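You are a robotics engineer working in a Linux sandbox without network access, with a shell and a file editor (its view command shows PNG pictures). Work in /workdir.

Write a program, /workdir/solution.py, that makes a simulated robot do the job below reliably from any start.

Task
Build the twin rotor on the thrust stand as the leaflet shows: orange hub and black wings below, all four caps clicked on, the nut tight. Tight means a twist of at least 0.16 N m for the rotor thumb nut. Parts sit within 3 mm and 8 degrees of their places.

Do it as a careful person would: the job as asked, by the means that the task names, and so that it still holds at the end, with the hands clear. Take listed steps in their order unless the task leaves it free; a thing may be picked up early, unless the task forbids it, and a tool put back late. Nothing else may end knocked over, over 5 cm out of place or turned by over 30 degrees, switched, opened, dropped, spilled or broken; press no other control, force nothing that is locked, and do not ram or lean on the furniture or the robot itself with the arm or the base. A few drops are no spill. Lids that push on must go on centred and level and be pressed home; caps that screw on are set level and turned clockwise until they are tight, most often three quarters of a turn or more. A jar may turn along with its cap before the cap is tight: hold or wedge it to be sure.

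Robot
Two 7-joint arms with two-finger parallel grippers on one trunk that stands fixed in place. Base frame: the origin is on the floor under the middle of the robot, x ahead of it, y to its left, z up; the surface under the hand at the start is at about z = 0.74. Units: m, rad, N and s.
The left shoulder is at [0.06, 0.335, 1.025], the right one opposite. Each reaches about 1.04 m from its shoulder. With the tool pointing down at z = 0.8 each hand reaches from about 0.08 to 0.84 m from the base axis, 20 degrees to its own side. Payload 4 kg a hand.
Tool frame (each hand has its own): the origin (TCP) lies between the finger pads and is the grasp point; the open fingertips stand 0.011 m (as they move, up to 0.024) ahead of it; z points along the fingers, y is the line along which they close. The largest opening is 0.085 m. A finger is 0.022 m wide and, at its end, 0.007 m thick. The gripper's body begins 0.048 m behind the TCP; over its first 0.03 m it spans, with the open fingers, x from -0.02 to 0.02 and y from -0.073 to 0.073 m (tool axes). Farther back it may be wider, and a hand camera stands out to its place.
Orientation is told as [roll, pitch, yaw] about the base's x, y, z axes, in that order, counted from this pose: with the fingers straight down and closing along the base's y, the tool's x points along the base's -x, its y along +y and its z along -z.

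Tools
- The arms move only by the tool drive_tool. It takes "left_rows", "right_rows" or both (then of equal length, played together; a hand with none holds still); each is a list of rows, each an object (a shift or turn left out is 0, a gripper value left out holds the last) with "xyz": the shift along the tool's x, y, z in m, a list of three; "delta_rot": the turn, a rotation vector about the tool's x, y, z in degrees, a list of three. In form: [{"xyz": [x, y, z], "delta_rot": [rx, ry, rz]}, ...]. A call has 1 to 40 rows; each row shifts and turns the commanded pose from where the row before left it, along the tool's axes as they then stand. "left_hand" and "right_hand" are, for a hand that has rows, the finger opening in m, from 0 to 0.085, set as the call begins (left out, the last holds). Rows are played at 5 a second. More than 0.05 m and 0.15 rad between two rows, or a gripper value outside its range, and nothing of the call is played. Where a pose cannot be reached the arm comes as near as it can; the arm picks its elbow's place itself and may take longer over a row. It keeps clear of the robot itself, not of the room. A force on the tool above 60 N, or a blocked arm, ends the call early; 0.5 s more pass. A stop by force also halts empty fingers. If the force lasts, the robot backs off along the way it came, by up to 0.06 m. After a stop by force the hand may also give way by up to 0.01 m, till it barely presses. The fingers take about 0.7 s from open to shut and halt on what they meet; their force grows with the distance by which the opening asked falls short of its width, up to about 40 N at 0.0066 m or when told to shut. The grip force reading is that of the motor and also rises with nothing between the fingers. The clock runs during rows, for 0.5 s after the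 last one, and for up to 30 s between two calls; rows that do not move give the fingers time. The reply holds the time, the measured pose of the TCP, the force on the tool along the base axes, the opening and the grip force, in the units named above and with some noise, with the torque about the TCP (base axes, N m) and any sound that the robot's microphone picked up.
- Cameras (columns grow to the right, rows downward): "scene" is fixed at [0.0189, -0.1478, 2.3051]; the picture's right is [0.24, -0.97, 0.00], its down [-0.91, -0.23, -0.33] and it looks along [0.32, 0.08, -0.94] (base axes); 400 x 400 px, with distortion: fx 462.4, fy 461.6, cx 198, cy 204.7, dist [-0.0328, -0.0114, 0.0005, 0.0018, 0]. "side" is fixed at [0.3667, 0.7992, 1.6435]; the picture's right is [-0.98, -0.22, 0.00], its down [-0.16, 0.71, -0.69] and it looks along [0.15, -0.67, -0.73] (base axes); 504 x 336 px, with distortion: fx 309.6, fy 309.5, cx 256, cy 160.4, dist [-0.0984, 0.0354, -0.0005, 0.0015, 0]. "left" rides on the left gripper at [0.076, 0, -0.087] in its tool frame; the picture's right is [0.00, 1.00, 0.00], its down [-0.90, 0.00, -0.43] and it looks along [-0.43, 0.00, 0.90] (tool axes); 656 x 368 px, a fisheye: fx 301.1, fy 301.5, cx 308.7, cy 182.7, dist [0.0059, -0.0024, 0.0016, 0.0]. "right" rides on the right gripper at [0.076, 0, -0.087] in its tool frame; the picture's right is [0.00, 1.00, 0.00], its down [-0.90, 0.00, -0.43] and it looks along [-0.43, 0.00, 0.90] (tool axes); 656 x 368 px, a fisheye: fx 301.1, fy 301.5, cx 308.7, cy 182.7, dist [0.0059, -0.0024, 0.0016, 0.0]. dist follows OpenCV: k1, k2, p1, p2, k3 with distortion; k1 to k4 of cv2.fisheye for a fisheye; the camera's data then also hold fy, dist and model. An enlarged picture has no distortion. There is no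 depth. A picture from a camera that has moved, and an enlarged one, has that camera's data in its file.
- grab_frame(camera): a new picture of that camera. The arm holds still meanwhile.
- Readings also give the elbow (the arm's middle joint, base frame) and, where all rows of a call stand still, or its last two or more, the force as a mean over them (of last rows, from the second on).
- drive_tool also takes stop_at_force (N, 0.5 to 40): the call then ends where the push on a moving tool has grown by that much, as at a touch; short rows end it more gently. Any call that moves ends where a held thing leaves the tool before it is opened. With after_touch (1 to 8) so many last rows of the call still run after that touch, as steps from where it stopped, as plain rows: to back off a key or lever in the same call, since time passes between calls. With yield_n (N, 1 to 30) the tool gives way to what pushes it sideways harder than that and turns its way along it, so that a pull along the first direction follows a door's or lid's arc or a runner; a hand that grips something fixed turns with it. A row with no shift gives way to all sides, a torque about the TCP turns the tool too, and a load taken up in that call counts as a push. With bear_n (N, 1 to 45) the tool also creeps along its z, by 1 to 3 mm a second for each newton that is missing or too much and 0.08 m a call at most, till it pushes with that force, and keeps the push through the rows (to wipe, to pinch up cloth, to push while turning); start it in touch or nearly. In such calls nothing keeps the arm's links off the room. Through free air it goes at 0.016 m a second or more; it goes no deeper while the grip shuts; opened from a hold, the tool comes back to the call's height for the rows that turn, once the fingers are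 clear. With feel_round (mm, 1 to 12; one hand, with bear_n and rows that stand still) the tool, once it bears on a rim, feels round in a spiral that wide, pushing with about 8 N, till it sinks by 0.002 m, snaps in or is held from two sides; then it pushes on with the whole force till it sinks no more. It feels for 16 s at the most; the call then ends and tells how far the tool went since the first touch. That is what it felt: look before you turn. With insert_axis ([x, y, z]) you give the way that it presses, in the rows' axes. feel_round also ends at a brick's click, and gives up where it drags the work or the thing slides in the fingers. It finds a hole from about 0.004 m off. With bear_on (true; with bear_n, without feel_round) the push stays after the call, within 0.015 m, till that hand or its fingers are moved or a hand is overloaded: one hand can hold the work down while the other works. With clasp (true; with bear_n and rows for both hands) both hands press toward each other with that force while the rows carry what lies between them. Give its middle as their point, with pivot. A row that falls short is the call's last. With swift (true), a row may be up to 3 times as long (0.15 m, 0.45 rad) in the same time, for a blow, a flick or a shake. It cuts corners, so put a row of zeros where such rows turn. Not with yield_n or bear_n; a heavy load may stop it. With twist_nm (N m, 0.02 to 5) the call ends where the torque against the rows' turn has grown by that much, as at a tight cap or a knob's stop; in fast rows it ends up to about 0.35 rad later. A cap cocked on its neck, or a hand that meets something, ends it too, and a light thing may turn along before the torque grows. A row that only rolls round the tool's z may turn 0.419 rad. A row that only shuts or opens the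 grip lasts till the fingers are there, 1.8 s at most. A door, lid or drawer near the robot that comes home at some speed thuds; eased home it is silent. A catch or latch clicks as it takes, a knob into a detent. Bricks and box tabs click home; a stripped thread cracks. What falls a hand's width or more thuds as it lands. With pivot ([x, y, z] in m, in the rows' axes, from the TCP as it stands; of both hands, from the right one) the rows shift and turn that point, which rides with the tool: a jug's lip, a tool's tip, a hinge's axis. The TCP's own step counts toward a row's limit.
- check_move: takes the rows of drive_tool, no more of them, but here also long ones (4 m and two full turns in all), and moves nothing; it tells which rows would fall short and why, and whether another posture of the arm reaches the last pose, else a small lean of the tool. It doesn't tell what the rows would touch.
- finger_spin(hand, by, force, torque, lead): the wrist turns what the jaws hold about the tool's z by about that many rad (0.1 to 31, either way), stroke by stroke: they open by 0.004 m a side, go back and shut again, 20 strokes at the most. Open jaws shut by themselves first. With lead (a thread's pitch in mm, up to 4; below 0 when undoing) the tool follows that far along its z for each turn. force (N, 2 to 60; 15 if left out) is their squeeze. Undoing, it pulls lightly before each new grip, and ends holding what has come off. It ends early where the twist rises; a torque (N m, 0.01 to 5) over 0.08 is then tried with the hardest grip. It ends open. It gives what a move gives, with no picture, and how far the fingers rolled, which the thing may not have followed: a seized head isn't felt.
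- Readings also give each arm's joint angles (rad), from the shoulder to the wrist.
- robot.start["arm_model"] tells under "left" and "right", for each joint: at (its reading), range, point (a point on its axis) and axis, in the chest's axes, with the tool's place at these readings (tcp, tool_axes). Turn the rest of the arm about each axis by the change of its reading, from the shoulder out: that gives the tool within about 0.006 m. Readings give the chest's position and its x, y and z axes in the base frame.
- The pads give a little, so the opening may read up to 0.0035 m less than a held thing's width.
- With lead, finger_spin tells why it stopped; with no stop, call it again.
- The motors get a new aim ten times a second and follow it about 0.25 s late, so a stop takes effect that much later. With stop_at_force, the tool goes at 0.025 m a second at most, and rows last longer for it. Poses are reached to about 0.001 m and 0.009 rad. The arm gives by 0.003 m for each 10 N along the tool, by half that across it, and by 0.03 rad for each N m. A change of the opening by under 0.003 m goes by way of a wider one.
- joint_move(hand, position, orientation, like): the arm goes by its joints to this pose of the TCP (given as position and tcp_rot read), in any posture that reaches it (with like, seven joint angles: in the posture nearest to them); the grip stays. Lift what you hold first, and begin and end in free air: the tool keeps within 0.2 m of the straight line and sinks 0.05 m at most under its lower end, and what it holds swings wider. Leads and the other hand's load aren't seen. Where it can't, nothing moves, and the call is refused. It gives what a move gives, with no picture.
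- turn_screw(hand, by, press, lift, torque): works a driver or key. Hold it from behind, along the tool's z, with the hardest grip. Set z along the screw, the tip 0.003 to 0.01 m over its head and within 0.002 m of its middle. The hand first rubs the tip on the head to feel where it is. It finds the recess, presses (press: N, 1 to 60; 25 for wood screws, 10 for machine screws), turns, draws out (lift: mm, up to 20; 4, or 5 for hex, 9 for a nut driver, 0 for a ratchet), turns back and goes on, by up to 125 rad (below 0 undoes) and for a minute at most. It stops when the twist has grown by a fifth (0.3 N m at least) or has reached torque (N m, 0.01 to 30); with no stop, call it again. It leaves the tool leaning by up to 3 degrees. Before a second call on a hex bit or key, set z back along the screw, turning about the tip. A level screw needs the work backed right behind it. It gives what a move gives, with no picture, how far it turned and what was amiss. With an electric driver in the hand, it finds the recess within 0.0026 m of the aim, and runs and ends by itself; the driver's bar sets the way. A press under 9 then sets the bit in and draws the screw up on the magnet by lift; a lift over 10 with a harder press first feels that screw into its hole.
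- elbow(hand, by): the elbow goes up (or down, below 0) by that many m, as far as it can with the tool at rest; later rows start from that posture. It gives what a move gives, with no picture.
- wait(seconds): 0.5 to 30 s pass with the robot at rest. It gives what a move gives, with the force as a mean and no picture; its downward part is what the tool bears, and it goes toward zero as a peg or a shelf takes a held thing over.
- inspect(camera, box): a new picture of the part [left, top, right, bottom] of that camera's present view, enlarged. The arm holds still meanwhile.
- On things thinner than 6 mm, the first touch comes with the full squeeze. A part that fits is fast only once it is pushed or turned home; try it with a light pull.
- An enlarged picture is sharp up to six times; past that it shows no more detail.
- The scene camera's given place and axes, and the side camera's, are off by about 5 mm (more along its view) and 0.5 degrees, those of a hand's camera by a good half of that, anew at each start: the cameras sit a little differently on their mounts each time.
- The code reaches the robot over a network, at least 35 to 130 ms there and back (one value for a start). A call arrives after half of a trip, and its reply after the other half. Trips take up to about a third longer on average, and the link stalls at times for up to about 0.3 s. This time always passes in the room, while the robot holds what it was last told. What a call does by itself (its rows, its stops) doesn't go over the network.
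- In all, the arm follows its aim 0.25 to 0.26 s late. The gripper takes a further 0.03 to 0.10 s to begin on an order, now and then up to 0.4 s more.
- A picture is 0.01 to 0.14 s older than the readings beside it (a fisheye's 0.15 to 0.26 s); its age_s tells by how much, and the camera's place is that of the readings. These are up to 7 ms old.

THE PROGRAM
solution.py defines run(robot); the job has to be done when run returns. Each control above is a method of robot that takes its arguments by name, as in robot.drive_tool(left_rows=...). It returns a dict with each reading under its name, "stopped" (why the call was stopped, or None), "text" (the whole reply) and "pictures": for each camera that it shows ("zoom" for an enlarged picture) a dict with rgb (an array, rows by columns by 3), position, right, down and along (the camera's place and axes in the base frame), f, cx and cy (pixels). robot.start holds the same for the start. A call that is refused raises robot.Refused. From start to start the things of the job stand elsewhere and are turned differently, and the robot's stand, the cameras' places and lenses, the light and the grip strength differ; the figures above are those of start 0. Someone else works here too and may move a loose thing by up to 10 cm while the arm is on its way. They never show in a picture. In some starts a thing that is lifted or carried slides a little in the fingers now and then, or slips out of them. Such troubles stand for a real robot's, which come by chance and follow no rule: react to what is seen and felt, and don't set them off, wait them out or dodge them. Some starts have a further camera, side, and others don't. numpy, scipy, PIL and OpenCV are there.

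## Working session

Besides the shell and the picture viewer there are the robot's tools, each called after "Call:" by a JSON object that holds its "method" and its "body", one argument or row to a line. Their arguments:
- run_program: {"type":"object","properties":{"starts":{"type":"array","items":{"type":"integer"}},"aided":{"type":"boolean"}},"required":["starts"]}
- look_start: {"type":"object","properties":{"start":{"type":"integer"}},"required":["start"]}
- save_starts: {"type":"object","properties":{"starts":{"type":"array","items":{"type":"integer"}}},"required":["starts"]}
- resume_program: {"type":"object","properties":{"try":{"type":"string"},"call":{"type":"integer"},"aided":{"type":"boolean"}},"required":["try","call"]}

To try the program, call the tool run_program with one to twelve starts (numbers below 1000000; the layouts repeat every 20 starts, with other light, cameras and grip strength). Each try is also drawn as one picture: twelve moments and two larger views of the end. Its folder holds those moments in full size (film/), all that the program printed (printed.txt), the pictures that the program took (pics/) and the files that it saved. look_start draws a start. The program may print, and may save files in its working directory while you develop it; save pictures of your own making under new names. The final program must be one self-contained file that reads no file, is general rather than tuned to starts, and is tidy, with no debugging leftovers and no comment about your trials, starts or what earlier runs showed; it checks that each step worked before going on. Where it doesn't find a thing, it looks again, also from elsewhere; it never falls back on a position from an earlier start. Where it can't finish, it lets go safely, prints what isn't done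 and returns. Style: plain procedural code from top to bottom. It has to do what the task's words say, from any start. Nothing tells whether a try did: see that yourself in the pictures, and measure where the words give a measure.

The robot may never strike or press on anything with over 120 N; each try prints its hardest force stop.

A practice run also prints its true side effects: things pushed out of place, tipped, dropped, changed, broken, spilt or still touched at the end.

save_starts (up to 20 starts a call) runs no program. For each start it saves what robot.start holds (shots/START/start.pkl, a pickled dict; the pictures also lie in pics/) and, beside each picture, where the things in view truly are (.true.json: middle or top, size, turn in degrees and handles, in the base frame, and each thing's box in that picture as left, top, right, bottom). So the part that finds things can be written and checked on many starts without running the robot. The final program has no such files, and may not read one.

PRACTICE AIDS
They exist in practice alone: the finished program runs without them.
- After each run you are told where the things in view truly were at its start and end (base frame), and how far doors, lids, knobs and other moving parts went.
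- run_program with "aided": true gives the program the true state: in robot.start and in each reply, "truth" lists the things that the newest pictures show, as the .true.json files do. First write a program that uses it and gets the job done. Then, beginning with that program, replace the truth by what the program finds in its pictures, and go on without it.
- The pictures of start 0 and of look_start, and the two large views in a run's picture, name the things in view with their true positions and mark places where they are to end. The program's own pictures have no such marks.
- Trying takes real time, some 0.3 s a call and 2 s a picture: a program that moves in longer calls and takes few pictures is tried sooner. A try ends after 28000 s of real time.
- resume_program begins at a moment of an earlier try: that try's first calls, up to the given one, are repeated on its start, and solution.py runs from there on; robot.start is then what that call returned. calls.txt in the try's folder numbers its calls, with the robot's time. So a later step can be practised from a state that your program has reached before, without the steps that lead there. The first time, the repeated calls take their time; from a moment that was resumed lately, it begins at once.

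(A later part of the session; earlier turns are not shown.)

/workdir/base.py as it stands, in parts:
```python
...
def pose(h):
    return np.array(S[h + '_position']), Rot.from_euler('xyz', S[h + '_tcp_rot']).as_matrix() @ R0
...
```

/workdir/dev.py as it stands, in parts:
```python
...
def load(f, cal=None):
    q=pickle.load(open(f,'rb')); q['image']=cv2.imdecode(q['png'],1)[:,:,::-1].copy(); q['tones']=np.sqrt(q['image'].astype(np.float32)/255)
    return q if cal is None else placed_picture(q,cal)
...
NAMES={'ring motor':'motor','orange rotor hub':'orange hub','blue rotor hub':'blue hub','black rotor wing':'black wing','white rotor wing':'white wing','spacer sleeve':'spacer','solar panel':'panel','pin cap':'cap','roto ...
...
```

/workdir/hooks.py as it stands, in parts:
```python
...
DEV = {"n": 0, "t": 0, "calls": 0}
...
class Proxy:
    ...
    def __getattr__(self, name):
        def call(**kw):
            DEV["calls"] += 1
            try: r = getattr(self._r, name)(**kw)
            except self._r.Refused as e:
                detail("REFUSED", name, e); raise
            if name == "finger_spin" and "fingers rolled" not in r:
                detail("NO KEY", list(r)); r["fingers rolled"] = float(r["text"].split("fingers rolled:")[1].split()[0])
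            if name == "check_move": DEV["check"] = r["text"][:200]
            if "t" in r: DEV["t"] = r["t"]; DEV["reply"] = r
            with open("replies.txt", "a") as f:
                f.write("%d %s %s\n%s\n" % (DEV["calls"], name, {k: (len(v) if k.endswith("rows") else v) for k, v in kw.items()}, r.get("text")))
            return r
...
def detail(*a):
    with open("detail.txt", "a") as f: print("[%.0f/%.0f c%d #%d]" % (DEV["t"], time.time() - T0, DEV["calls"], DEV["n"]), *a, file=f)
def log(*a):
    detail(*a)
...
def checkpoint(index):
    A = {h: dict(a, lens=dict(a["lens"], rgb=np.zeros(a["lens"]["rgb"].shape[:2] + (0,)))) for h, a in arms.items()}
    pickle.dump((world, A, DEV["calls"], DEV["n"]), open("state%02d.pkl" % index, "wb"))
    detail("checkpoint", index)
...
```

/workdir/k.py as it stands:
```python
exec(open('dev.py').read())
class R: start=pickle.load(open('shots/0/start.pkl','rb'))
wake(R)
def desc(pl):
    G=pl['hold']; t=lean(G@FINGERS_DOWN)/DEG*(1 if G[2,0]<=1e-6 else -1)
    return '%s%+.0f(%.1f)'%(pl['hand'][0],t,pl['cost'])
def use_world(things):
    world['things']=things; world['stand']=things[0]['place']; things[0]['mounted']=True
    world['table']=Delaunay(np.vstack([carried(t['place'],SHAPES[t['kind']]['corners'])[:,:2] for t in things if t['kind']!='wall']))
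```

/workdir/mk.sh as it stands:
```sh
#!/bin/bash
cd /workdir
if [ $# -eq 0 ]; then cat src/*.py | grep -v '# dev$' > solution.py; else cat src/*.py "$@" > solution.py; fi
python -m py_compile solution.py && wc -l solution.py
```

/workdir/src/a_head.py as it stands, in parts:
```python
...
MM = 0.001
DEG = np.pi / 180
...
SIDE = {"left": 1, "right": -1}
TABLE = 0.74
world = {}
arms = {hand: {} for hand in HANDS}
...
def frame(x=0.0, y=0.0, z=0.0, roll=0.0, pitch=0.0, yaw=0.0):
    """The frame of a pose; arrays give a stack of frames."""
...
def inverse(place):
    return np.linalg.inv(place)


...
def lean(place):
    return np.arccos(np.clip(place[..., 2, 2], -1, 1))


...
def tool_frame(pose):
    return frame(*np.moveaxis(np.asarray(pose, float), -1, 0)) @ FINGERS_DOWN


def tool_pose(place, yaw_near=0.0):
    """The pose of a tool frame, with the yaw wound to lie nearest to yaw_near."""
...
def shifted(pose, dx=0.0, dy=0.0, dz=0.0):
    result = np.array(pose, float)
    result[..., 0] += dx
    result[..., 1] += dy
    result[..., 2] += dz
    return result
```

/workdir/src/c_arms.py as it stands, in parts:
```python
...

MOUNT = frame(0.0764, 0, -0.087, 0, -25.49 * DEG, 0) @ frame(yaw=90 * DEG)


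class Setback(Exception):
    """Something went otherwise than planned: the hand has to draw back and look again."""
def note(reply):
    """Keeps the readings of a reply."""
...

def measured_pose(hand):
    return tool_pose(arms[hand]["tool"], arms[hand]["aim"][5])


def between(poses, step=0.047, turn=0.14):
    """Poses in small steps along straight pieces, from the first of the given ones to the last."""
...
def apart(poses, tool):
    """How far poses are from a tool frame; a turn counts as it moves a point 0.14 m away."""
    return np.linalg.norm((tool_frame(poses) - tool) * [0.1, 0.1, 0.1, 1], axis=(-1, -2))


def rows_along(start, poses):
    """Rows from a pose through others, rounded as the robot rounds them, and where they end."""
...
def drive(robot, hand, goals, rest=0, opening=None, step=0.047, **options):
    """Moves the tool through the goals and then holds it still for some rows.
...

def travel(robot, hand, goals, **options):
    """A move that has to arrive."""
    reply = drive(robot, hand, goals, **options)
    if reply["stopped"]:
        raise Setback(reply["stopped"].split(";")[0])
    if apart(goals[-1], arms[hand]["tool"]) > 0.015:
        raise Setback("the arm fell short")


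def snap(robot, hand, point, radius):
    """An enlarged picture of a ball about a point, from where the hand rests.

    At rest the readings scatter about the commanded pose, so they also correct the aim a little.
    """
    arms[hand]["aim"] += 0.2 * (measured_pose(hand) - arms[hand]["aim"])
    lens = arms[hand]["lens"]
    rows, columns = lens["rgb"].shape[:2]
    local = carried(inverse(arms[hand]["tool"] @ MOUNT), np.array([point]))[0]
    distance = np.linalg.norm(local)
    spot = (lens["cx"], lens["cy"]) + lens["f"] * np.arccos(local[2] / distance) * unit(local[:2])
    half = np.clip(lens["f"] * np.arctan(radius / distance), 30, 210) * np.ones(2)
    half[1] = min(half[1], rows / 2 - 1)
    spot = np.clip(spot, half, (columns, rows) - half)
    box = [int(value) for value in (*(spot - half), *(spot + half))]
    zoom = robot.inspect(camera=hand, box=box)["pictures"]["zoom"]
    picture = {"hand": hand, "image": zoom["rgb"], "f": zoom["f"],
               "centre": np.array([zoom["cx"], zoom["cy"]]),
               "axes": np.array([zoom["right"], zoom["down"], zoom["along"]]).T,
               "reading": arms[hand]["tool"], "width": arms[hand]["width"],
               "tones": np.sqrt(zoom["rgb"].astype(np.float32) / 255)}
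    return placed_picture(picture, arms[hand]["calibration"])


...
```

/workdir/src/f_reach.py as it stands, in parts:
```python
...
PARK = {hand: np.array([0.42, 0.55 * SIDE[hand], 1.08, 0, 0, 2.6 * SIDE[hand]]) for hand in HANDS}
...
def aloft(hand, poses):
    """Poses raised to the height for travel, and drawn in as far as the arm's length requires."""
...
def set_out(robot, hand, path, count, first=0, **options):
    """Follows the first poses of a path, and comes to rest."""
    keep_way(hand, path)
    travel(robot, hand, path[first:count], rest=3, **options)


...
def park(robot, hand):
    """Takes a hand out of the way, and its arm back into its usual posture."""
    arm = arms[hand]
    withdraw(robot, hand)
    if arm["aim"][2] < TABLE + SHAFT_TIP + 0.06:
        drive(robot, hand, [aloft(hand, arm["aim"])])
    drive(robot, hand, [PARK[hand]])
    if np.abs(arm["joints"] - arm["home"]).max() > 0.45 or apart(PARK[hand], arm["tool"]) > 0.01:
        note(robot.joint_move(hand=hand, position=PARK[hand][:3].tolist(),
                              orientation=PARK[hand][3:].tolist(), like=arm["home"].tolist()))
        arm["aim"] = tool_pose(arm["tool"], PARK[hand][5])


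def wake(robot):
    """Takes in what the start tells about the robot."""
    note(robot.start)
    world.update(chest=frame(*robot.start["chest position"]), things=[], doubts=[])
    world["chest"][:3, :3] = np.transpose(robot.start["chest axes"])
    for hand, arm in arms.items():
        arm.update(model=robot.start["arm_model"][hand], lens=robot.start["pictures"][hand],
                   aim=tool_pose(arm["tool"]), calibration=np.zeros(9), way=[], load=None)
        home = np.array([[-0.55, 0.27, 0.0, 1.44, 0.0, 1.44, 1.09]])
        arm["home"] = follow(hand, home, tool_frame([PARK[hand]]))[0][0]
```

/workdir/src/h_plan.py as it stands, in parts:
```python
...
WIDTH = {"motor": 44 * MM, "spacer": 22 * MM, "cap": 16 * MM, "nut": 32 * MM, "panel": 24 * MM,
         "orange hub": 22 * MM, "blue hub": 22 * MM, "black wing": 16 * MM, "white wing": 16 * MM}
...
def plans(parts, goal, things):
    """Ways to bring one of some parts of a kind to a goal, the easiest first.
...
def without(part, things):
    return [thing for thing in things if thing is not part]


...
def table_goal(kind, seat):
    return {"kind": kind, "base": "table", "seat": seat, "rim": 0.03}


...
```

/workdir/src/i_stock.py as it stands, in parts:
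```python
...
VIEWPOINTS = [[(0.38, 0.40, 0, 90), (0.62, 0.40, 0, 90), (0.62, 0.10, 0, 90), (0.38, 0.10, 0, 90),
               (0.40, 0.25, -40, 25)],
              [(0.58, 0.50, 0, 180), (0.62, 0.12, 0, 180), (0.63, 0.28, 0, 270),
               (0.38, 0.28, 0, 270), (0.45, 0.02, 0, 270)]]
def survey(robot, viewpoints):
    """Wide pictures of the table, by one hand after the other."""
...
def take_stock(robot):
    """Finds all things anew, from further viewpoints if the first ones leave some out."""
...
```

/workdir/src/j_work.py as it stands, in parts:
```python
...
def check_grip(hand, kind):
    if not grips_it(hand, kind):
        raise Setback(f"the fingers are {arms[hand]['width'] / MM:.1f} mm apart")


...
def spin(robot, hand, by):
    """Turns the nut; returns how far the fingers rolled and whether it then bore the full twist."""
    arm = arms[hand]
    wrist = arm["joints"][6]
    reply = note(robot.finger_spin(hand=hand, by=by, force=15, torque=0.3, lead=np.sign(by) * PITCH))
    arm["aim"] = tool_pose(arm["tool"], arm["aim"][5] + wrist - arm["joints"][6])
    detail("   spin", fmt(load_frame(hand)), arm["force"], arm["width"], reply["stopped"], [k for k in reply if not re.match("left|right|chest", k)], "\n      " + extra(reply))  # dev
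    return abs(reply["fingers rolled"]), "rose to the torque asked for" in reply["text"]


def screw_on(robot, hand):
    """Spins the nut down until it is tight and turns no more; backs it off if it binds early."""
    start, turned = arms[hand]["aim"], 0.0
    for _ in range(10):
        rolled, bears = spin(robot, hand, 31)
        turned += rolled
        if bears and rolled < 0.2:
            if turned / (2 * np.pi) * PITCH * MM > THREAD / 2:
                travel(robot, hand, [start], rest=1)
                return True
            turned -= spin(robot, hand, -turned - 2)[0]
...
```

```bash
cd /workdir; cat tr.py; ls runs/016_start10 | grep -v pkl; head -c 1500 runs/016_start10/calls.txt; echo; python - <<'E'
import json
t=json.load(open('/workdir/shots/0/pics/000_scene.true.json')) if __import__('os').path.exists('/workdir/shots/0/pics/000_scene.true.json') else None
print(str(t)[:1500])
E
ls shots/0 shots/0/pics; cat off.py; cat mkworlds.py
```

```text
import json,glob
def truth(s):
    out={}
    for f in glob.glob(f'/workdir/shots/{s}/pics/*.true.json'):
        for t in json.load(open(f))['things']:
            out[(t['name'],tuple(t['centre']))]=t
    return [out[k] for k in sorted(out)]
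if __name__=='__main__':
  for s in range(20):
    print(s,'; '.join(f"{''.join(w[:2] for w in t['name'].split())} {t['centre'][0]:.2f},{t['centre'][1]:.2f}"+(f",{t['centre'][2]:.3f},y{t['yaw']:.0f},t{t['tilt']}" if 'wing' in t['name'] else f",y{t['yaw']:.0f}" if 'hub' in t['name'] else '')+('' if t['tilt']==0 or 'wing' in t['name'] else ' TILT') for t in truth(s)))
  print({k for s in range(20) for t in truth(s) for k in t})
  print({(t['name'],tuple(t['size']),t['centre'][2]) for s in range(20) for t in truth(s)})
calls.txt
detail.txt
film
film.png
pics
printed.txt
replies.txt
solution.py
1 4.7 s drive_tool
2 9.1 s drive_tool
3 11.7 s drive_tool
4 11.7 s inspect
5 14.0 s drive_tool
6 14.1 s inspect
7 16.6 s drive_tool
8 16.6 s inspect
9 18.9 s drive_tool
10 19.0 s inspect
11 22.1 s drive_tool
12 22.2 s inspect
13 26.3 s drive_tool
14 28.9 s drive_tool
15 28.9 s inspect
16 31.2 s drive_tool
17 31.3 s inspect
18 33.7 s drive_tool
19 33.8 s inspect
20 36.1 s drive_tool
21 36.2 s inspect
22 39.2 s drive_tool
23 39.3 s inspect
24 43.4 s drive_tool
25 55.9 s drive_tool
26 56.0 s inspect
27 59.7 s drive_tool
28 59.8 s inspect
29 63.7 s drive_tool
30 63.7 s inspect
31 67.6 s drive_tool
32 67.7 s inspect
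33 70.5 s drive_tool
34 70.6 s inspect
35 72.6 s drive_tool
36 76.6 s drive_tool
37 78.5 s joint_move
38 84.3 s drive_tool
39 84.4 s inspect
40 88.1 s drive_tool
41 88.2 s inspect
42 91.9 s drive_tool
43 92.0 s inspect
44 95.6 s drive_tool
45 95.7 s inspect
46 98.4 s drive_tool
47 98.5 s inspect
48 100.7 s drive_tool
49 105.2 s drive_tool
50 107.3 s joint_move
51 139.1 s drive_tool
52 139.2 s inspect
53 142.1 s drive_tool
54 142.2 s inspect
55 145.6 s drive_tool
56 145.7 s inspect
57 148.0 s drive_tool
58 148.1 s inspect
59 150.3 s drive_tool
60 150.4 s inspect
61 155.1 s drive_tool
62 158.3 s joint_move
63 160.1 s drive_tool
64 160.2 s inspect
65 163.0 s drive_tool
66 163.1 s inspect
67 166.6 s drive_tool
68 166.6 s inspect
69 168.9 s drive_tool
70 169.0 s inspect
71 171.3 s drive_tool
72 171.3 s inspect
73 175.6 s drive_tool
74 178.1 s joint_move
75 208.1 s check_mov
{'time_s': 0.0, 'things': [{'name': 'ring motor', 'centre': [0.381, -0.043, 0.75], 'size': [0.044, 0.044, 0.02], 'yaw': 1.0, 'tilt': 0, 'foot_top_z': [0.74, 0.76], 'box': [184, 244, 196, 258]}, {'name': 'orange rotor hub', 'centre': [0.617, 0.228, 0.757], 'size': [0.092, 0.023, 0.034], 'yaw': 19.0, 'tilt': 0, 'foot_top_z': [0.74, 0.774], 'box': [130, 159, 138, 184]}, {'name': 'black rotor wing', 'centre': [0.385, 0.061, 0.744], 'size': [0.159, 0.033, 0.012], 'yaw': 1.0, 'tilt': 3, 'foot_top_z': [0.734, 0.754], 'box': [153, 221, 169, 266]}, {'name': 'black rotor wing', 'centre': [0.483, 0.388, 0.746], 'size': [0.159, 0.033, 0.012], 'yaw': 78.0, 'tilt': 4, 'foot_top_z': [0.734, 0.758], 'box': [62, 185, 101, 206]}, {'name': 'spacer sleeve', 'centre': [0.477, -0.072, 0.75], 'size': [0.022, 0.022, 0.02], 'yaw': 12.0, 'tilt': 0, 'foot_top_z': [0.74, 0.76], 'box': [201, 223, 208, 231]}, {'name': 'ring motor', 'centre':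 [0.479, 0.124, 0.75], 'size': [0.044, 0.044, 0.02], 'yaw': 113.0, 'tilt': 0, 'foot_top_z': [0.74, 0.76], 'box': [144, 206, 158, 220]}, {'name': 'blue rotor hub', 'centre': [0.614, -0.453, 0.757], 'size': [0.092, 0.023, 0.034], 'yaw': 102.0, 'tilt': 0, 'foot_top_z': [0.74, 0.774], 'box': [306, 211, 332, 221]}, {'name': 'white rotor wing', 'centre': [0.443, -0.418, 0.744], 'size': [0.159, 0.033, 0.012], 'yaw': -115.0, 'tilt': 3, 'foot_top_z': [0.734, 0.754], 'box': [306, 260, 321, 276]}, {'name': 'white rotor wing', 'centre': [0.79, -0.267, 0.744], 'size': [0.159, 0.033
shots/0:
pics
start.pkl

shots/0/pics:
000_left.json
000_left.png
000_left.true.json
000_right.json
000_right.png
000_right.true.json
000_scene.json
000_scene.png
000_scene.true.json
000_side.json
000_side.png
000_side.true.json
exec(open('k.py').read())
W=pickle.load(open('worlds.pkl','rb'))
ims=[]
for s in map(int,sys.argv[1:]):
    use_world(W[s])
    out=[]; t0=time.time()
    for i in range(len(STEPS)):
      for _ in range(6):
        pl=next_plans(i); kind=STEPS[i][0]
        if not pl:
            out.append(kind+':NONE'); g=step_goal(i,world['things']); part=loose(kind,world['things'])[0]
            part.update(place=g['seat'],mounted=True); break
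        p=pl[0]; g=p['goal']; k=g['kind']; k=k[:1]+k.split()[-1][:2]
        old=p['part']['place'][:2,3]-world['stand'][:2,3]
        p['part']['place']=g['seat']
        if g['base']=='table':
            out.append('[ASIDE %s %s %s>%s]'%(k,desc(p),(old*100).round().astype(int),((g['seat'][:2,3]-world['stand'][:2,3])*100).round().astype(int)))
        else:
            out.append(k+':'+desc(p)); p['part']['mounted']=True; break
    print(s,world['stand'][:2,3],'%.0fs'%(time.time()-t0),' '.join(out),flush=True)
exec(open('dev.py').read())
W={}
for s in STARTS:
    P=pics(f'010_start{s}')
    for h in HANDS: arms[h]['grey']=table_grey([p for p in P if p['hand']==h][:4])
    S=find('stand',P,[(.3,.85),(-.3,.3)],1)[0]['place']; x,y=S[:2,3]
    L=find('leaflet',P,[(x+.05,x+.4),(y-.1,y+.6)],1)
    R=find('rest',P,[(x-.28,x+.42),(y-.62,y+.62)],2)
    print(s,fmt(S),[(fmt(l['place']),round(l['score'],2)) for l in L+R])
    S=frame(x,y,.74)
    W[s]=[{'kind':'stand','place':S},{'kind':'wall','place':S}]+L+R+[{'kind':k,'place':T} for k,T in true_parts(s)]
pickle.dump(W,open('worlds.pkl','wb'))
```

```bash
cd /workdir; mkdir -p old/src_016 && cp src/*.py old/src_016/ && python - <<'E'
import re
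p='src/c_arms.py'; s=open(p).read()
s=s.replace('''MOUNT = frame(0.0764, 0, -0.087, 0, -25.49 * DEG, 0) @ frame(yaw=90 * DEG)
''','''MOUNT = frame(0.0764, 0, -0.087, 0, -25.49 * DEG, 0) @ frame(yaw=90 * DEG)
# The covariance of the tool's place and turn about the commanded ones.
SCATTER = np.diag(np.repeat([0.6 * MM, 0.2 * DEG], 3) ** 2)
''')
s=s.replace('''def measured_pose(hand):
    return tool_pose(arms[hand]["tool"], arms[hand]["aim"][5])
''','''def restart_aim(hand, yaw_near):
    """After a move that no rows account for, only the reading tells the commanded pose."""
    arms[hand].update(aim=tool_pose(arms[hand]["tool"], yaw_near), spread=2 * SCATTER)


def correct_aim(hand, start):
    """Weighs the reading after a move from start into the aim, as a Kalman filter does."""
    arm, lever = arms[hand], np.eye(6)
    aim, tool = tool_frame(arm["aim"]), arm["tool"]
    lever[:3, 3:] = np.cross(np.eye(3), aim[:3, 3] - start[:3]).T
    spread = lever @ arm["spread"] @ lever.T + 0.02 * SCATTER
    gain = spread @ np.linalg.inv(spread + SCATTER * (1 + arm["force"] @ arm["force"] / 8))
    turn = Rotation.from_matrix(tool[:3, :3] @ aim[:3, :3].T).as_rotvec()
    change = gain @ np.r_[tool[:3, 3] - aim[:3, 3], turn]
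    innovation(hand, np.r_[tool[:3, 3] - aim[:3, 3], turn], spread)  # dev
    aim[:3, 3] += change[:3]
    aim[:3, :3] = Rotation.from_rotvec(change[3:]).as_matrix() @ aim[:3, :3]
    arm.update(aim=tool_pose(aim, arm["aim"][5]), spread=spread - gain @ spread)
''')
old=s[s.index('    arm = arms[hand]\n    poses = between([arm["aim"], *goals], step)'):s.index('def travel')]
new='''    arm = arms[hand]
    poses = between([arm["aim"], *goals], step)
    poses = np.vstack([poses, np.tile(poses[-1], (rest, 1))])
    if opening is not None:
        options[hand + "_hand"] = float(np.clip(opening, 0, 0.085))
    for first in range(0, len(poses) - 1, 40):
        piece = poses[first:first + 41]
        rows, end = rows_along(arm["aim"], piece[1:])
        reply = note(robot.drive_tool(**{hand + "_rows": rows}, **options))
        arm["aim"] = end
        if reply["stopped"] or "out of reach" in reply["text"]:
            restart_aim(hand, piece[apart(piece, arm["tool"]).argmin(), 5])
            return reply
    correct_aim(hand, poses[0])
    return reply


'''
s=s.replace(old,new)
s=s.replace('''    """An enlarged picture of a ball about a point, from where the hand rests.

    At rest the readings scatter about the commanded pose, so they also correct the aim a little.
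    """
    arms[hand]["aim"] += 0.2 * (measured_pose(hand) - arms[hand]["aim"])
''','''    """An enlarged picture of a ball about a point, from where the hand rests."""
''')
open(p,'w').write(s)
p='src/f_reach.py'; s=open(p).read()
s=s.replace('''        arm["aim"] = tool_pose(arm["tool"], PARK[hand][5])
''','''        restart_aim(hand, PARK[hand][5])
''')
s=s.replace('''                   aim=tool_pose(arm["tool"]), calibration=np.zeros(9), way=[], load=None)
''','''                   calibration=np.zeros(9), way=[], load=None)
        restart_aim(hand, 0.0)
''')
open(p,'w').write(s)
p='src/j_work.py'; s=open(p).read()
s=s.replace('''    arm["aim"] = tool_pose(arm["tool"], arm["aim"][5] + wrist - arm["joints"][6])
''','''    restart_aim(hand, arm["aim"][5] + SIDE[hand] * (wrist - arm["joints"][6]))
''')
open(p,'w').write(s)
p='hooks.py'; s=open(p).read()
s=s.replace('''def log(*a):''','''def innovation(hand, miss, spread):
    with open("aim.txt", "a") as f: print(DEV["calls"], hand, *(miss / np.repeat([MM, DEG], 3)).round(2), "|", *(np.sqrt(np.diag(spread)) / np.repeat([MM, DEG], 3)).round(2), "|", *DEV["last"], file=f)
def log(*a):''')
s=s.replace('''            DEV["calls"] += 1
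''','''            DEV["calls"] += 1
            rows = kw.get("left_rows", kw.get("right_rows"))
            if rows: DEV["last"] = [round(1000 * np.linalg.norm(r["xyz"]), 1) for r in ([rows[0]] * 3 + rows)[-4:]]
''')
s=s.replace('''            if name == "finger_spin" and "fingers rolled" not in r:
                detail("NO KEY", list(r)); r["fingers rolled"] = float(r["text"].split("fingers rolled:")[1].split()[0])
''','')
open(p,'w').write(s)
E
grep -n "measured_pose" src/*.py
cat > drop.py <<'E'

def run(robot):
    robot = Proxy(robot)
    wake(robot)
    take_stock(robot)
    rng = np.random.default_rng(int(world["things"][-1]["place"][0, 3] * 1e5))
    parts = [t for t in world["things"] if t["kind"] in WIDTH]
    drops = []
    for part in parts:
        try:
            kind = part["kind"]
            seat = frame(0.42, 0.3 * np.sign(part["place"][1, 3]), TABLE + 0.15)
            options = [p for p in plans([part], table_goal(kind, seat), world["things"]) if p["cost"] < 7][:8]
            if not options: continue
            plan = options[rng.integers(len(options))]
            hand = plan["hand"]
            set_out(robot, hand, plan["fetch"], 3, opening=plan["opening"] + 0.004)
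            travel(robot, hand, np.vstack([between(plan["fetch"][2:4], 0.008), between(plan["fetch"][3:], 0.004)]), rest=1, stop_at_force=7)
            drive(robot, hand, [], rest=3, opening=0.0)
            check_grip(hand, kind)
            level = rng.random() < 0.6
            height = rng.uniform(0.1, 0.27) if level else 0.3
            top = plan["fetch"][1].copy(); top[2] = plan["fetch"][4][2] + height
            if not level: top[3:5] = 0
            travel(robot, hand, [plan["fetch"][3], plan["fetch"][2], top])
            tilt = lean(arms[hand]["tool"] @ inverse(plan["hold"])) / DEG
            where = arms[hand]["tool"][:3, 3].copy()
            drive(robot, hand, [shifted(top, dz=0.01)], rest=3, opening=0.085)
            drops.append((kind, round(height, 2), round(tilt), where.round(3).tolist()))
            detail("drop", drops[-1])
            arms[hand]["way"] = []
            world["things"] = without(part, world["things"])
            drive(robot, hand, [aloft(hand, arms[hand]["aim"]), plan["fetch"][0]])
            park(robot, hand)
        except (Setback, robot.Refused) as e:
            detail("SETBACK", part["kind"], e)
            drive(robot, hand, [], rest=3, opening=0.085)
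            park(robot, hand)
    T = {}
    for cam in ("scene", "side"):
        try:
            r = robot.grab_frame(camera=cam)
            T.update({(t["name"], tuple(np.round(t["centre"], 2))): t for t in (r["truth"]["things"] if isinstance(r["truth"], dict) else r["truth"])})
        except Exception as e: detail("truth", e)
    pickle.dump((drops, list(T.values())), open("drops.pkl", "wb"))
    checkpoint(0)
    for v in VIEWPOINTS: survey(robot, v)
    checkpoint(1)
E
./mk.sh hooks.py drop.py
```

```text
1918 solution.py
```

Call:
{"method": "run_program", "body": {
  "starts": [0,4,7,9],
  "aided": true
}}

```text
start 0: the program ran to its end; ended at 504 s after 196 calls; force stops 0; side effects: none; picture: runs/017_start0/film.png
truly, at the start (base frame, m): ring motor middle [0.381, -0.043, 0.75], turned 1.0 degrees; orange rotor hub middle [0.617, 0.228, 0.757], turned 19.0 degrees; black rotor wing middle [0.385, 0.061, 0.744], turned 1.0 degrees; black rotor wing middle [0.483, 0.388, 0.746], turned 78.0 degrees; spacer sleeve middle [0.477, -0.072, 0.75], turned 12.0 degrees; ring motor middle [0.479, 0.124, 0.75], turned 113.0 degrees; blue rotor hub middle [0.614, -0.453, 0.757], turned 102.0 degrees; white rotor wing middle [0.443, -0.418, 0.744], turned -115.0 degrees; white rotor wing middle [0.79, -0.267, 0.744], turned -72.0 degrees; solar panel middle [0.757, 0.002, 0.748], turned -19.0 degrees; pin cap middle [0.56, 0.419, 0.747], turned 77.0 degrees; pin cap middle [0.362, 0.119, 0.747], turned -121.0 degrees; pin cap middle [0.334, -0.174, 0.747], turned 17.0 degrees; pin cap middle [0.476, -0.017, 0.747], turned -136.0 degrees; rotor thumb nut middle [0.648, 0.032, 0.748], turned -130.0 degrees; wing rest middle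 [0.47, 0.249, 0.745], turned 78.0 degrees
truly, at the end (base frame, m): ring motor middle [0.341, 0.016, 0.75], turned 2.0 degrees; orange rotor hub middle [0.606, 0.219, 0.757], turned 28.0 degrees; black rotor wing middle [0.386, 0.083, 0.744], turned -70.0 degrees; black rotor wing middle [0.504, 0.376, 0.746], turned 45.0 degrees; spacer sleeve middle [0.447, -0.136, 0.75], turned 42.0 degrees; ring motor middle [0.482, 0.124, 0.75], turned 124.0 degrees; blue rotor hub middle [0.612, -0.438, 0.757], turned 102.0 degrees; white rotor wing middle [0.398, -0.413, 0.744], turned -8.0 degrees; white rotor wing middle [0.818, -0.246, 0.744], turned -88.0 degrees; solar panel middle [0.729, 0.013, 0.748], turned -20.0 degrees; pin cap middle [0.601, 0.394, 0.747], turned 115.0 degrees; pin cap middle [0.389, 0.131, 0.747], turned -113.0 degrees; pin cap middle [0.354, -0.183, 0.747], turned 34.0 degrees; pin cap middle [0.761, 0.294, 0.748], turned 39.0 degrees; rotor thumb nut middle [0.606, 0.06, 0.758], turned -117.0 degrees

start 4: the program ran to its end; ended at 518 s after 203 calls; force stops 0; side effects: rt cap low0 on the floor; picture: runs/017_start4/film.png
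truly, at the start (base frame, m): ring motor middle [0.472, -0.055, 0.75], turned -50.0 degrees; orange rotor hub middle [0.441, 0.36, 0.757], turned 4.0 degrees; black rotor wing middle [0.737, -0.048, 0.748], turned -167.0 degrees; black rotor wing middle [0.676, 0.428, 0.744], turned 87.0 degrees; spacer sleeve middle [0.454, 0.169, 0.75], turned -119.0 degrees; ring motor middle [0.61, -0.162, 0.75], turned 152.0 degrees; blue rotor hub middle [0.761, -0.246, 0.757], turned -15.0 degrees; white rotor wing middle [0.494, -0.541, 0.744], turned -49.0 degrees; white rotor wing middle [0.437, -0.193, 0.744], turned 44.0 degrees; solar panel middle [0.573, 0.1, 0.748], turned 31.0 degrees; pin cap middle [0.458, 0.444, 0.747], turned -121.0 degrees; pin cap middle [0.774, 0.301, 0.747], turned 80.0 degrees; pin cap middle [0.476, -0.383, 0.747], turned 9.0 degrees; pin cap middle [0.77, -0.435, 0.747], turned 167.0 degrees; rotor thumb nut middle [0.747, -0.167, 0.748], turned -18.0 degrees
truly, at the end (base frame, m): ring motor middle [0.449, -0.094, 0.75], turned -7.0 degrees; orange rotor hub middle [0.453, 0.378, 0.757], turned 6.0 degrees; black rotor wing middle [0.715, -0.05, 0.75], turned -178.0 degrees; black rotor wing middle [0.725, 0.4, 0.744], turned 149.0 degrees; spacer sleeve middle [0.499, 0.289, 0.751], turned 157.0 degrees; ring motor middle [0.62, -0.215, 0.752], turned -178.0 degrees; blue rotor hub middle [0.741, -0.246, 0.757], turned 9.0 degrees; white rotor wing middle [0.485, -0.573, 0.744], turned 34.0 degrees; white rotor wing middle [0.418, -0.173, 0.745], turned 40.0 degrees; solar panel middle [0.572, 0.113, 0.748], turned 32.0 degrees; pin cap middle [0.127, 0.844, 0.008], turned -15.0 degrees; pin cap middle [0.837, -0.021, 0.748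], turned -57.0 degrees; pin cap middle [0.856, 0.028, 0.747], turned -46.0 degrees; pin cap middle [0.751, -0.459, 0.747], turned 43.0 degrees; rotor thumb nut middle [0.658, -0.325, 0.753], turned 114.0 degrees

start 7: the program ran to its end; ended at 566 s after 218 calls; force stops 0; side effects: none; picture: runs/017_start7/film.png
truly, at the start (base frame, m): ring motor middle [0.432, 0.179, 0.75], turned -161.0 degrees; orange rotor hub middle [0.601, 0.258, 0.757], turned -171.0 degrees; black rotor wing middle [0.337, 0.458, 0.744], turned 103.0 degrees; black rotor wing middle [0.524, 0.029, 0.745], turned -86.0 degrees; spacer sleeve middle [0.287, 0.161, 0.75], turned -122.0 degrees; ring motor middle [0.31, -0.284, 0.75], turned 82.0 degrees; blue rotor hub middle [0.741, -0.177, 0.757], turned 164.0 degrees; white rotor wing middle [0.3, 0.025, 0.744], turned 43.0 degrees; white rotor wing middle [0.458, -0.318, 0.751], turned -152.0 degrees; solar panel middle [0.654, -0.026, 0.748], turned 66.0 degrees; pin cap middle [0.336, 0.142, 0.747], turned 149.0 degrees; pin cap middle [0.593, 0.145, 0.747], turned -54.0 degrees; pin cap middle [0.36, -0.206, 0.747], turned 79.0 degrees; pin cap middle [0.374, -0.093, 0.747], turned -118.0 degrees; rotor thumb nut middle [0.633, 0.08, 0.748], turned -2.0 degrees
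truly, at the end (base frame, m): ring motor middle [0.461, 0.177, 0.75], turned -112.0 degrees; orange rotor hub middle [0.579, 0.209, 0.751], turned -100.0 degrees; black rotor wing middle [0.36, 0.448, 0.744], turned 59.0 degrees; black rotor wing middle [0.524, 0.029, 0.745], turned -86.0 degrees; spacer sleeve middle [0.274, 0.116, 0.75], turned 36.0 degrees; ring motor middle [0.333, -0.319, 0.762], turned 98.0 degrees; blue rotor hub middle [0.683, -0.19, 0.757], turned 164.0 degrees; white rotor wing middle [0.313, 0.012, 0.744], turned 53.0 degrees; white rotor wing middle [0.477, -0.308, 0.751], turned -38.0 degrees; solar panel middle [0.626, -0.039, 0.748], turned 67.0 degrees; pin cap middle [0.387, -0.07, 0.748], turned -2.0 degrees; pin cap middle [0.59, 0.146, 0.748], turned -109.0 degrees; pin cap middle [0.382, -0.232, 0.747], turned 62.0 degrees; pin cap middle [0.361, -0.143, 0.747], turned 92.0 degrees; rotor thumb nut middle [0.618, 0.062, 0.748], turned 15.0 degrees; wing rest middle [0.485, 0.295, 0.745], turned 90.0 degrees

start 9: the program ran to its end; ended at 580 s after 225 calls; force stops 0; side effects: rt cap low0 on the floor; picture: runs/017_start9/film.png
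truly, at the start (base frame, m): ring motor middle [0.47, 0.269, 0.75], turned -113.0 degrees; orange rotor hub middle [0.428, 0.439, 0.757], turned -122.0 degrees; black rotor wing middle [0.56, 0.333, 0.751], turned 111.0 degrees; black rotor wing middle [0.579, 0.534, 0.744], turned 119.0 degrees; spacer sleeve middle [0.624, 0.088, 0.75], turned -147.0 degrees; ring motor middle [0.454, -0.245, 0.75], turned 100.0 degrees; blue rotor hub middle [0.543, -0.048, 0.757], turned -133.0 degrees; white rotor wing middle [0.384, 0.051, 0.744], turned 148.0 degrees; white rotor wing middle [0.382, 0.225, 0.744], turned 107.0 degrees; solar panel middle [0.76, 0.088, 0.748], turned 158.0 degrees; pin cap middle [0.345, 0.342, 0.747], turned 175.0 degrees; pin cap middle [0.734, 0.235, 0.747], turned 68.0 degrees; pin cap middle [0.451, -0.083, 0.747], turned -57.0 degrees; pin cap middle [0.491, -0.116, 0.747], turned 171.0 degrees; rotor thumb nut middle [0.706, -0.106, 0.748], turned -72.0 degrees; wing rest middle [0.585, -0.205, 0.745], turned -90.0 degrees
truly, at the end (base frame, m): ring motor middle [0.519, 0.564, 0.75], turned -53.0 degrees; orange rotor hub middle [0.447, 0.438, 0.757], turned -133.0 degrees; black rotor wing middle [0.59, 0.317, 0.749], turned 31.0 degrees; black rotor wing middle [0.611, 0.562, 0.745], turned 145.0 degrees; spacer sleeve middle [0.624, 0.088, 0.75], turned -137.0 degrees; ring motor middle [0.425, -0.265, 0.75], turned -3.0 degrees; blue rotor hub middle [0.533, -0.059, 0.757], turned -132.0 degrees; white rotor wing middle [0.368, 0.04, 0.745], turned 151.0 degrees; white rotor wing middle [0.341, 0.176, 0.744], turned 154.0 degrees; solar panel middle [0.717, 0.105, 0.748], turned 157.0 degrees; pin cap middle [0.192,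 0.089, 0.008], turned 41.0 degrees; pin cap middle [0.631, 0.518, 0.748], turned -55.0 degrees; pin cap middle [0.477, -0.094, 0.747], turned -66.0 degrees; pin cap middle [0.405, -0.134, 0.748], turned 36.0 degrees; rotor thumb nut middle [0.689, -0.23, 0.748], turned 85.0 degrees; wing rest middle [0.595, 0.33, 0.745], turned 111.0 degrees
```

```bash
cd /workdir; python - <<'E'
import pickle,numpy as np
from dev import NAMES
for s in (0,4,7,9):
    D,T=pickle.load(open(f'runs/017_start{s}/drops.pkl','rb'))
    print('==',s)
    seen=[]
    for k,h,tilt,w in D:
        c=[t for t in T if NAMES.get(t['name'])==k]
        c.sort(key=lambda t:np.hypot(t['centre'][0]-w[0],t['centre'][1]-w[1]))
        if c: t=c[0]; print('%-11s h%.2f tilt%2d -> d=%3.0f z=%.3f tilt %s'%(k,h,tilt,1000*np.hypot(t['centre'][0]-w[0],t['centre'][1]-w[1]),t['centre'][2],t['tilt']))
E
head -60 runs/017_start0/aim.txt; grep SETBACK runs/017*/detail.txt
```

```text
== 0
motor       h0.25 tilt 0 -> d=  2 z=0.750 tilt 0
motor       h0.30 tilt15 -> d= 87 z=0.750 tilt 0
orange hub  h0.12 tilt 0 -> d=  1 z=0.757 tilt 0
black wing  h0.30 tilt 0 -> d= 71 z=0.744 tilt 3
black wing  h0.11 tilt 2 -> d= 37 z=0.746 tilt 5
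cap         h0.22 tilt 0 -> d=  6 z=0.747 tilt 0
cap         h0.30 tilt50 -> d=128 z=0.747 tilt 0
spacer      h0.30 tilt15 -> d= 55 z=0.750 tilt 0
blue hub    h0.14 tilt 0 -> d=  3 z=0.757 tilt 0
white wing  h0.23 tilt15 -> d= 66 z=0.744 tilt 3
white wing  h0.30 tilt15 -> d= 66 z=0.744 tilt 3
panel       h0.20 tilt 0 -> d=  9 z=0.748 tilt 0
nut         h0.26 tilt 0 -> d=  2 z=0.758 tilt 0
== 4
motor       h0.30 tilt50 -> d= 12 z=0.752 tilt 7
motor       h0.13 tilt 0 -> d= 35 z=0.750 tilt 0
orange hub  h0.14 tilt 0 -> d= 10 z=0.757 tilt 0
black wing  h0.30 tilt 0 -> d= 66 z=0.744 tilt 3
cap         h0.30 tilt15 -> d=292 z=0.747 tilt 180
cap         h0.25 tilt 0 -> d= 22 z=0.747 tilt 180
cap         h0.20 tilt 0 -> d=473 z=0.008 tilt 90
cap         h0.26 tilt 0 -> d=321 z=0.747 tilt 0
spacer      h0.30 tilt38 -> d= 92 z=0.751 tilt 90
blue hub    h0.17 tilt 0 -> d=  3 z=0.757 tilt 0
white wing  h0.30 tilt 0 -> d= 56 z=0.745 tilt 178
white wing  h0.23 tilt 3 -> d= 71 z=0.744 tilt 3
panel       h0.23 tilt 0 -> d=  9 z=0.748 tilt 0
== 7
motor       h0.20 tilt 0 -> d= 27 z=0.750 tilt 180
motor       h0.16 tilt 0 -> d= 13 z=0.762 tilt 90
orange hub  h0.30 tilt15 -> d= 41 z=0.751 tilt 90
black wing  h0.13 tilt 2 -> d= 64 z=0.744 tilt 3
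cap         h0.30 tilt15 -> d=221 z=0.748 tilt 90
cap         h0.25 tilt 0 -> d=  1 z=0.748 tilt 90
cap         h0.25 tilt 0 -> d= 39 z=0.747 tilt 180
cap         h0.17 tilt 0 -> d= 10 z=0.747 tilt 0
spacer      h0.26 tilt 0 -> d= 43 z=0.750 tilt 180
blue hub    h0.21 tilt 0 -> d=  0 z=0.757 tilt 0
white wing  h0.18 tilt 3 -> d= 53 z=0.744 tilt 3
white wing  h0.17 tilt 0 -> d= 15 z=0.751 tilt 4
panel       h0.30 tilt 0 -> d=  2 z=0.748 tilt 0
nut         h0.21 tilt 0 -> d=  6 z=0.748 tilt 0
== 9
motor       h0.30 tilt38 -> d=260 z=0.750 tilt 180
motor       h0.19 tilt 0 -> d= 38 z=0.750 tilt 180
orange hub  h0.30 tilt15 -> d= 10 z=0.757 tilt 0
black wing  h0.30 tilt 0 -> d= 84 z=0.745 tilt 178
black wing  h0.17 tilt 0 -> d= 26 z=0.749 tilt 3
cap         h0.27 tilt 0 -> d=300 z=0.748 tilt 90
cap         h0.12 tilt 0 -> d= 26 z=0.747 tilt 0
cap         h0.18 tilt 0 -> d= 52 z=0.747 tilt 0
cap         h0.18 tilt 0 -> d=300 z=0.748 tilt 90
spacer      h0.13 tilt 0 -> d=  1 z=0.750 tilt 0
blue hub    h0.12 tilt 0 -> d=  2 z=0.757 tilt 0
white wing  h0.15 tilt 2 -> d= 39 z=0.745 tilt 178
white wing  h0.25 tilt 2 -> d= 55 z=0.744 tilt 3
nut         h0.19 tilt 0 -> d= 99 z=0.748 tilt 180
1 left 0.28 -0.23 0.2 0.0 -0.11 0.18 | 1.49 0.93 1.49 0.28 0.28 0.28 | 21.1 21.1 0.0 0.0
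3 left 0.57 0.06 -1.03 0.0 -0.11 0.18 | 0.55 0.74 0.85 0.14 0.17 0.14 | 40.0 40.0 0.0 0.0
5 left -0.32 0.07 0.2 -0.0 -0.0 0.07 | 0.6 0.46 0.71 0.12 0.11 0.11 | 42.9 42.8 0.0 0.0
7 left -1.81 -0.97 -0.09 0.0 -0.11 0.07 | 0.42 0.42 0.53 0.09 0.1 0.09 | 40.0 40.0 0.0 0.0
9 left 0.07 0.18 0.09 0.25 -0.12 -0.16 | 0.33 0.34 0.36 0.09 0.09 0.08 | 15.1 15.1 0.1 0.0
11 left 0.02 1.87 0.07 -0.22 -0.14 -0.17 | 0.52 0.3 0.55 0.08 0.09 0.08 | 17.6 17.7 17.7 17.8
12 right 0.48 2.19 -2.1 0.11 0.17 0.1 | 1.36 0.92 1.34 0.28 0.28 0.28 | 18.2 18.1 0.0 0.0
14 right 0.03 -0.78 0.1 -0.29 0.11 -0.01 | 0.58 0.81 0.91 0.15 0.18 0.16 | 39.9 39.9 0.0 0.0
16 right 1.32 0.88 0.36 -0.28 0.12 -0.02 | 0.64 0.48 0.75 0.13 0.12 0.11 | 43.0 42.9 0.0 0.0
18 right -1.6 -1.4 -0.27 -0.29 -0.0 -0.01 | 0.45 0.44 0.56 0.1 0.11 0.09 | 40.1 40.1 0.0 0.0
20 right 1.12 -1.29 0.96 -0.1 -0.2 -0.1 | 0.34 0.35 0.37 0.09 0.09 0.08 | 15.0 15.1 0.0 0.0
22 right -1.82 -2.12 1.61 0.19 -0.09 0.06 | 0.53 0.31 0.57 0.09 0.09 0.08 | 17.7 17.7 17.7 17.6
23 left -0.42 0.26 1.21 0.16 0.16 0.02 | 0.4 0.3 0.4 0.07 0.08 0.07 | 20.1 0.0 0.0 0.0
25 left 0.7 0.19 -1.43 0.08 -0.08 0.29 | 0.38 0.33 0.43 0.07 0.08 0.07 | 12.7 0.0 0.0 0.0
27 left -0.68 -0.71 0.66 0.08 -0.16 -0.01 | 0.34 0.28 0.35 0.07 0.08 0.07 | 5.5 0.0 0.0 0.0
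29 left -0.69 -0.51 -0.79 0.14 0.31 0.04 | 0.34 0.26 0.34 0.07 0.08 0.07 | 5.4 0.0 0.0 0.0
31 left -0.92 -0.04 0.88 -0.12 0.11 0.11 | 0.29 0.27 0.3 0.07 0.08 0.07 | 11.6 0.0 0.0 0.0
33 left -0.86 0.17 0.72 -0.15 0.11 0.11 | 0.27 0.26 0.28 0.07 0.08 0.07 | 20.4 20.4 20.4 20.4
34 left 1.26 0.41 0.08 -0.14 0.22 -0.0 | 0.65 0.3 0.66 0.07 0.08 0.07 | 29.4 29.5 29.4 29.5
35 right -0.28 0.36 0.4 -0.08 0.07 -0.08 | 0.4 0.29 0.41 0.08 0.09 0.07 | 19.8 0.0 0.0 0.0
37 right 0.7 0.51 0.67 -0.12 0.03 -0.09 | 0.42 0.35 0.47 0.07 0.09 0.07 | 17.2 0.0 0.0 0.0
39 right -0.19 -0.26 0.92 -0.12 -0.28 0.24 | 0.36 0.29 0.37 0.07 0.08 0.07 | 5.5 0.0 0.0 0.0
41 right 0.32 0.12 -0.05 0.08 0.08 0.03 | 0.36 0.27 0.36 0.07 0.08 0.07 | 5.5 0.0 0.0 0.0
43 right -0.85 0.33 0.26 0.29 -0.11 -0.11 | 0.3 0.27 0.32 0.07 0.08 0.07 | 11.5 0.0 0.0 0.0
45 right -0.69 1.17 -0.53 0.25 -0.1 -0.11 | 0.28 0.26 0.29 0.07 0.08 0.07 | 20.5 20.5 20.5 20.5
46 right -0.03 -0.32 2.71 0.15 0.09 -0.06 | 0.68 0.3 0.7 0.07 0.08 0.07 | 31.4 31.4 31.3 31.4
47 left 0.73 -0.53 1.4 0.03 -0.11 -0.09 | 0.41 0.32 0.34 0.06 0.08 0.06 | 44.4 0.0 0.0 0.0
48 left -1.02 0.94 -0.89 0.14 -0.08 -0.21 | 0.4 0.34 0.31 0.07 0.08 0.07 | 3.2 3.2 3.2 0.0
49 left -0.56 0.58 0.42 0.02 -0.24 -0.18 | 0.34 0.3 0.29 0.07 0.07 0.07 | 0.0 0.0 0.0 0.0
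50 left -0.15 0.61 0.67 0.09 -0.09 -0.09 | 0.34 0.31 0.27 0.07 0.07 0.07 | 45.0 45.0 44.9 45.0
51 left 0.17 0.63 1.19 0.04 -0.16 -0.09 | 0.33 0.3 0.27 0.07 0.07 0.07 | 10.0 0.0 0.0 0.0
52 left 0.1 -1.47 -1.67 0.05 -0.16 -0.09 | 0.35 0.31 0.29 0.07 0.07 0.08 | 0.0 45.1 45.1 45.1
53 left 0.32 -0.95 -1.14 -0.3 -0.16 0.23 | 0.54 0.3 0.51 0.07 0.07 0.08 | 43.8 43.8 43.7 43.9
54 right 2.5 2.87 1.25 0.15 -0.23 -0.1 | 0.43 0.34 0.39 0.06 0.08 0.06 | 44.3 0.0 0.0 0.0
55 right -1.12 -0.26 -0.52 0.15 -0.23 -0.1 | 0.4 0.34 0.34 0.06 0.07 0.06 | 3.2 3.2 3.2 0.0
56 right -1.1 -0.42 -0.03 0.11 0.06 -0.03 | 0.35 0.31 0.31 0.07 0.07 0.07 | 0.0 0.0 0.0 0.0
57 right -2.03 0.02 0.06 0.0 -0.0 -0.19 | 0.39 0.36 0.3 0.07 0.07 0.07 | 39.3 39.3 39.2 39.3
58 right -1.09 0.58 -0.43 -0.1 -0.19 -0.2 | 0.35 0.33 0.28 0.07 0.07 0.07 | 10.0 0.0 0.0 0.0
59 right 0.17 -0.03 -0.72 0.0 -0.0 0.09 | 0.37 0.31 0.34 0.07 0.07 0.07 | 42.8 42.7 42.8 42.8
60 right -1.5 1.44 0.37 0.12 -0.19 -0.11 | 0.57 0.28 0.54 0.07 0.07 0.07 | 25.5 25.5 25.5 25.6
61 left 1.24 -0.06 0.45 -0.07 0.24 -0.06 | 0.37 0.35 0.35 0.07 0.08 0.07 | 40.9 0.0 0.0 0.0
62 left -0.61 0.16 -1.37 -0.07 0.24 -0.06 | 0.36 0.34 0.31 0.07 0.07 0.07 | 3.2 3.2 3.2 0.0
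63 left -0.36 0.02 -0.95 -0.07 0.18 -0.06 | 0.32 0.31 0.29 0.07 0.07 0.07 | 0.0 0.0 0.0 0.0
64 left -0.82 0.84 -0.32 -0.03 0.27 -0.05 | 0.28 0.28 0.27 0.07 0.07 0.07 | 25.0 25.0 29.6 29.6
65 left -1.26 0.9 0.02 -0.04 -0.13 -0.01 | 0.27 0.27 0.26 0.07 0.07 0.07 | 10.1 0.0 0.0 0.0
66 left 0.7 -0.35 0.94 0.03 -0.2 0.13 | 0.35 0.36 0.29 0.07 0.08 0.08 | 35.8 35.9 35.8 35.8
67 left -1.44 1.2 -0.44 -0.06 -0.1 0.17 | 0.5 0.36 0.48 0.07 0.07 0.08 | 21.9 21.9 21.9 21.9
68 left -0.12 -2.21 0.12 0.23 0.01 0.01 | 0.44 0.38 0.48 0.07 0.07 0.07 | 42.6 0.0 0.0 0.0
69 left -0.17 1.17 -0.36 0.23 0.01 0.01 | 0.4 0.36 0.39 0.07 0.07 0.07 | 3.2 3.2 3.2 0.0
70 left -0.09 0.72 -0.05 0.18 0.01 0.03 | 0.34 0.31 0.33 0.07 0.07 0.07 | 0.0 0.0 0.0 0.0
71 left -0.48 -1.82 -0.13 0.11 0.11 0.14 | 0.41 0.38 0.3 0.07 0.07 0.07 | 46.8 46.8 46.8 46.8
72 left -1.12 -0.95 0.52 0.11 0.0 0.02 | 0.36 0.34 0.29 0.07 0.07 0.07 | 10.0 0.0 0.0 0.0
73 left 1.34 -2.2 2.57 0.12 0.0 0.02 | 0.36 0.34 0.35 0.07 0.07 0.07 | 41.5 41.5 41.5 41.5
74 left 0.61 1.24 -1.8 -0.24 0.15 -0.05 | 0.55 0.29 0.52 0.07 0.07 0.07 | 43.9 43.8 43.8 43.8
75 left 1.2 -0.5 -0.53 0.03 0.05 0.06 | 0.39 0.34 0.32 0.06 0.07 0.07 | 43.2 0.0 0.0 0.0
76 left 0.4 1.24 -0.37 0.06 0.16 0.02 | 0.37 0.34 0.29 0.07 0.07 0.07 | 3.3 3.1 3.3 0.0
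77 left 0.35 0.95 -0.11 0.03 0.15 0.01 | 0.32 0.3 0.28 0.07 0.07 0.07 | 0.0 0.0 0.0 0.0
78 left -0.35 0.86 0.03 0.17 0.13 -0.09 | 0.29 0.27 0.27 0.07 0.07 0.07 | 16.1 25.0 25.0 44.1
79 left 0.13 0.87 0.23 0.04 0.1 0.04 | 0.27 0.26 0.26 0.07 0.07 0.07 | 10.0 0.0 0.0 0.0
80 left 0.81 0.25 -1.97 -0.04 0.12 0.19 | 0.37 0.34 0.28 0.07 0.07 0.08 | 39.5 39.6 39.5 39.5
runs/017_start0/detail.txt:[235/389 c83 #20] SETBACK cap stopped in row 15 (left hand): the force on the tool changed by as much as was asked
runs/017_start0/detail.txt:[276/447 c96 #20] SETBACK cap the fingers are 0.0 mm apart
runs/017_start4/detail.txt:[205/363 c74 #20] SETBACK black wing the arm fell short
runs/017_start4/detail.txt:[434/690 c152 #20] SETBACK nut the arm fell short
runs/017_start9/detail.txt:[481/836 c168 #30] SETBACK panel the arm fell short
```

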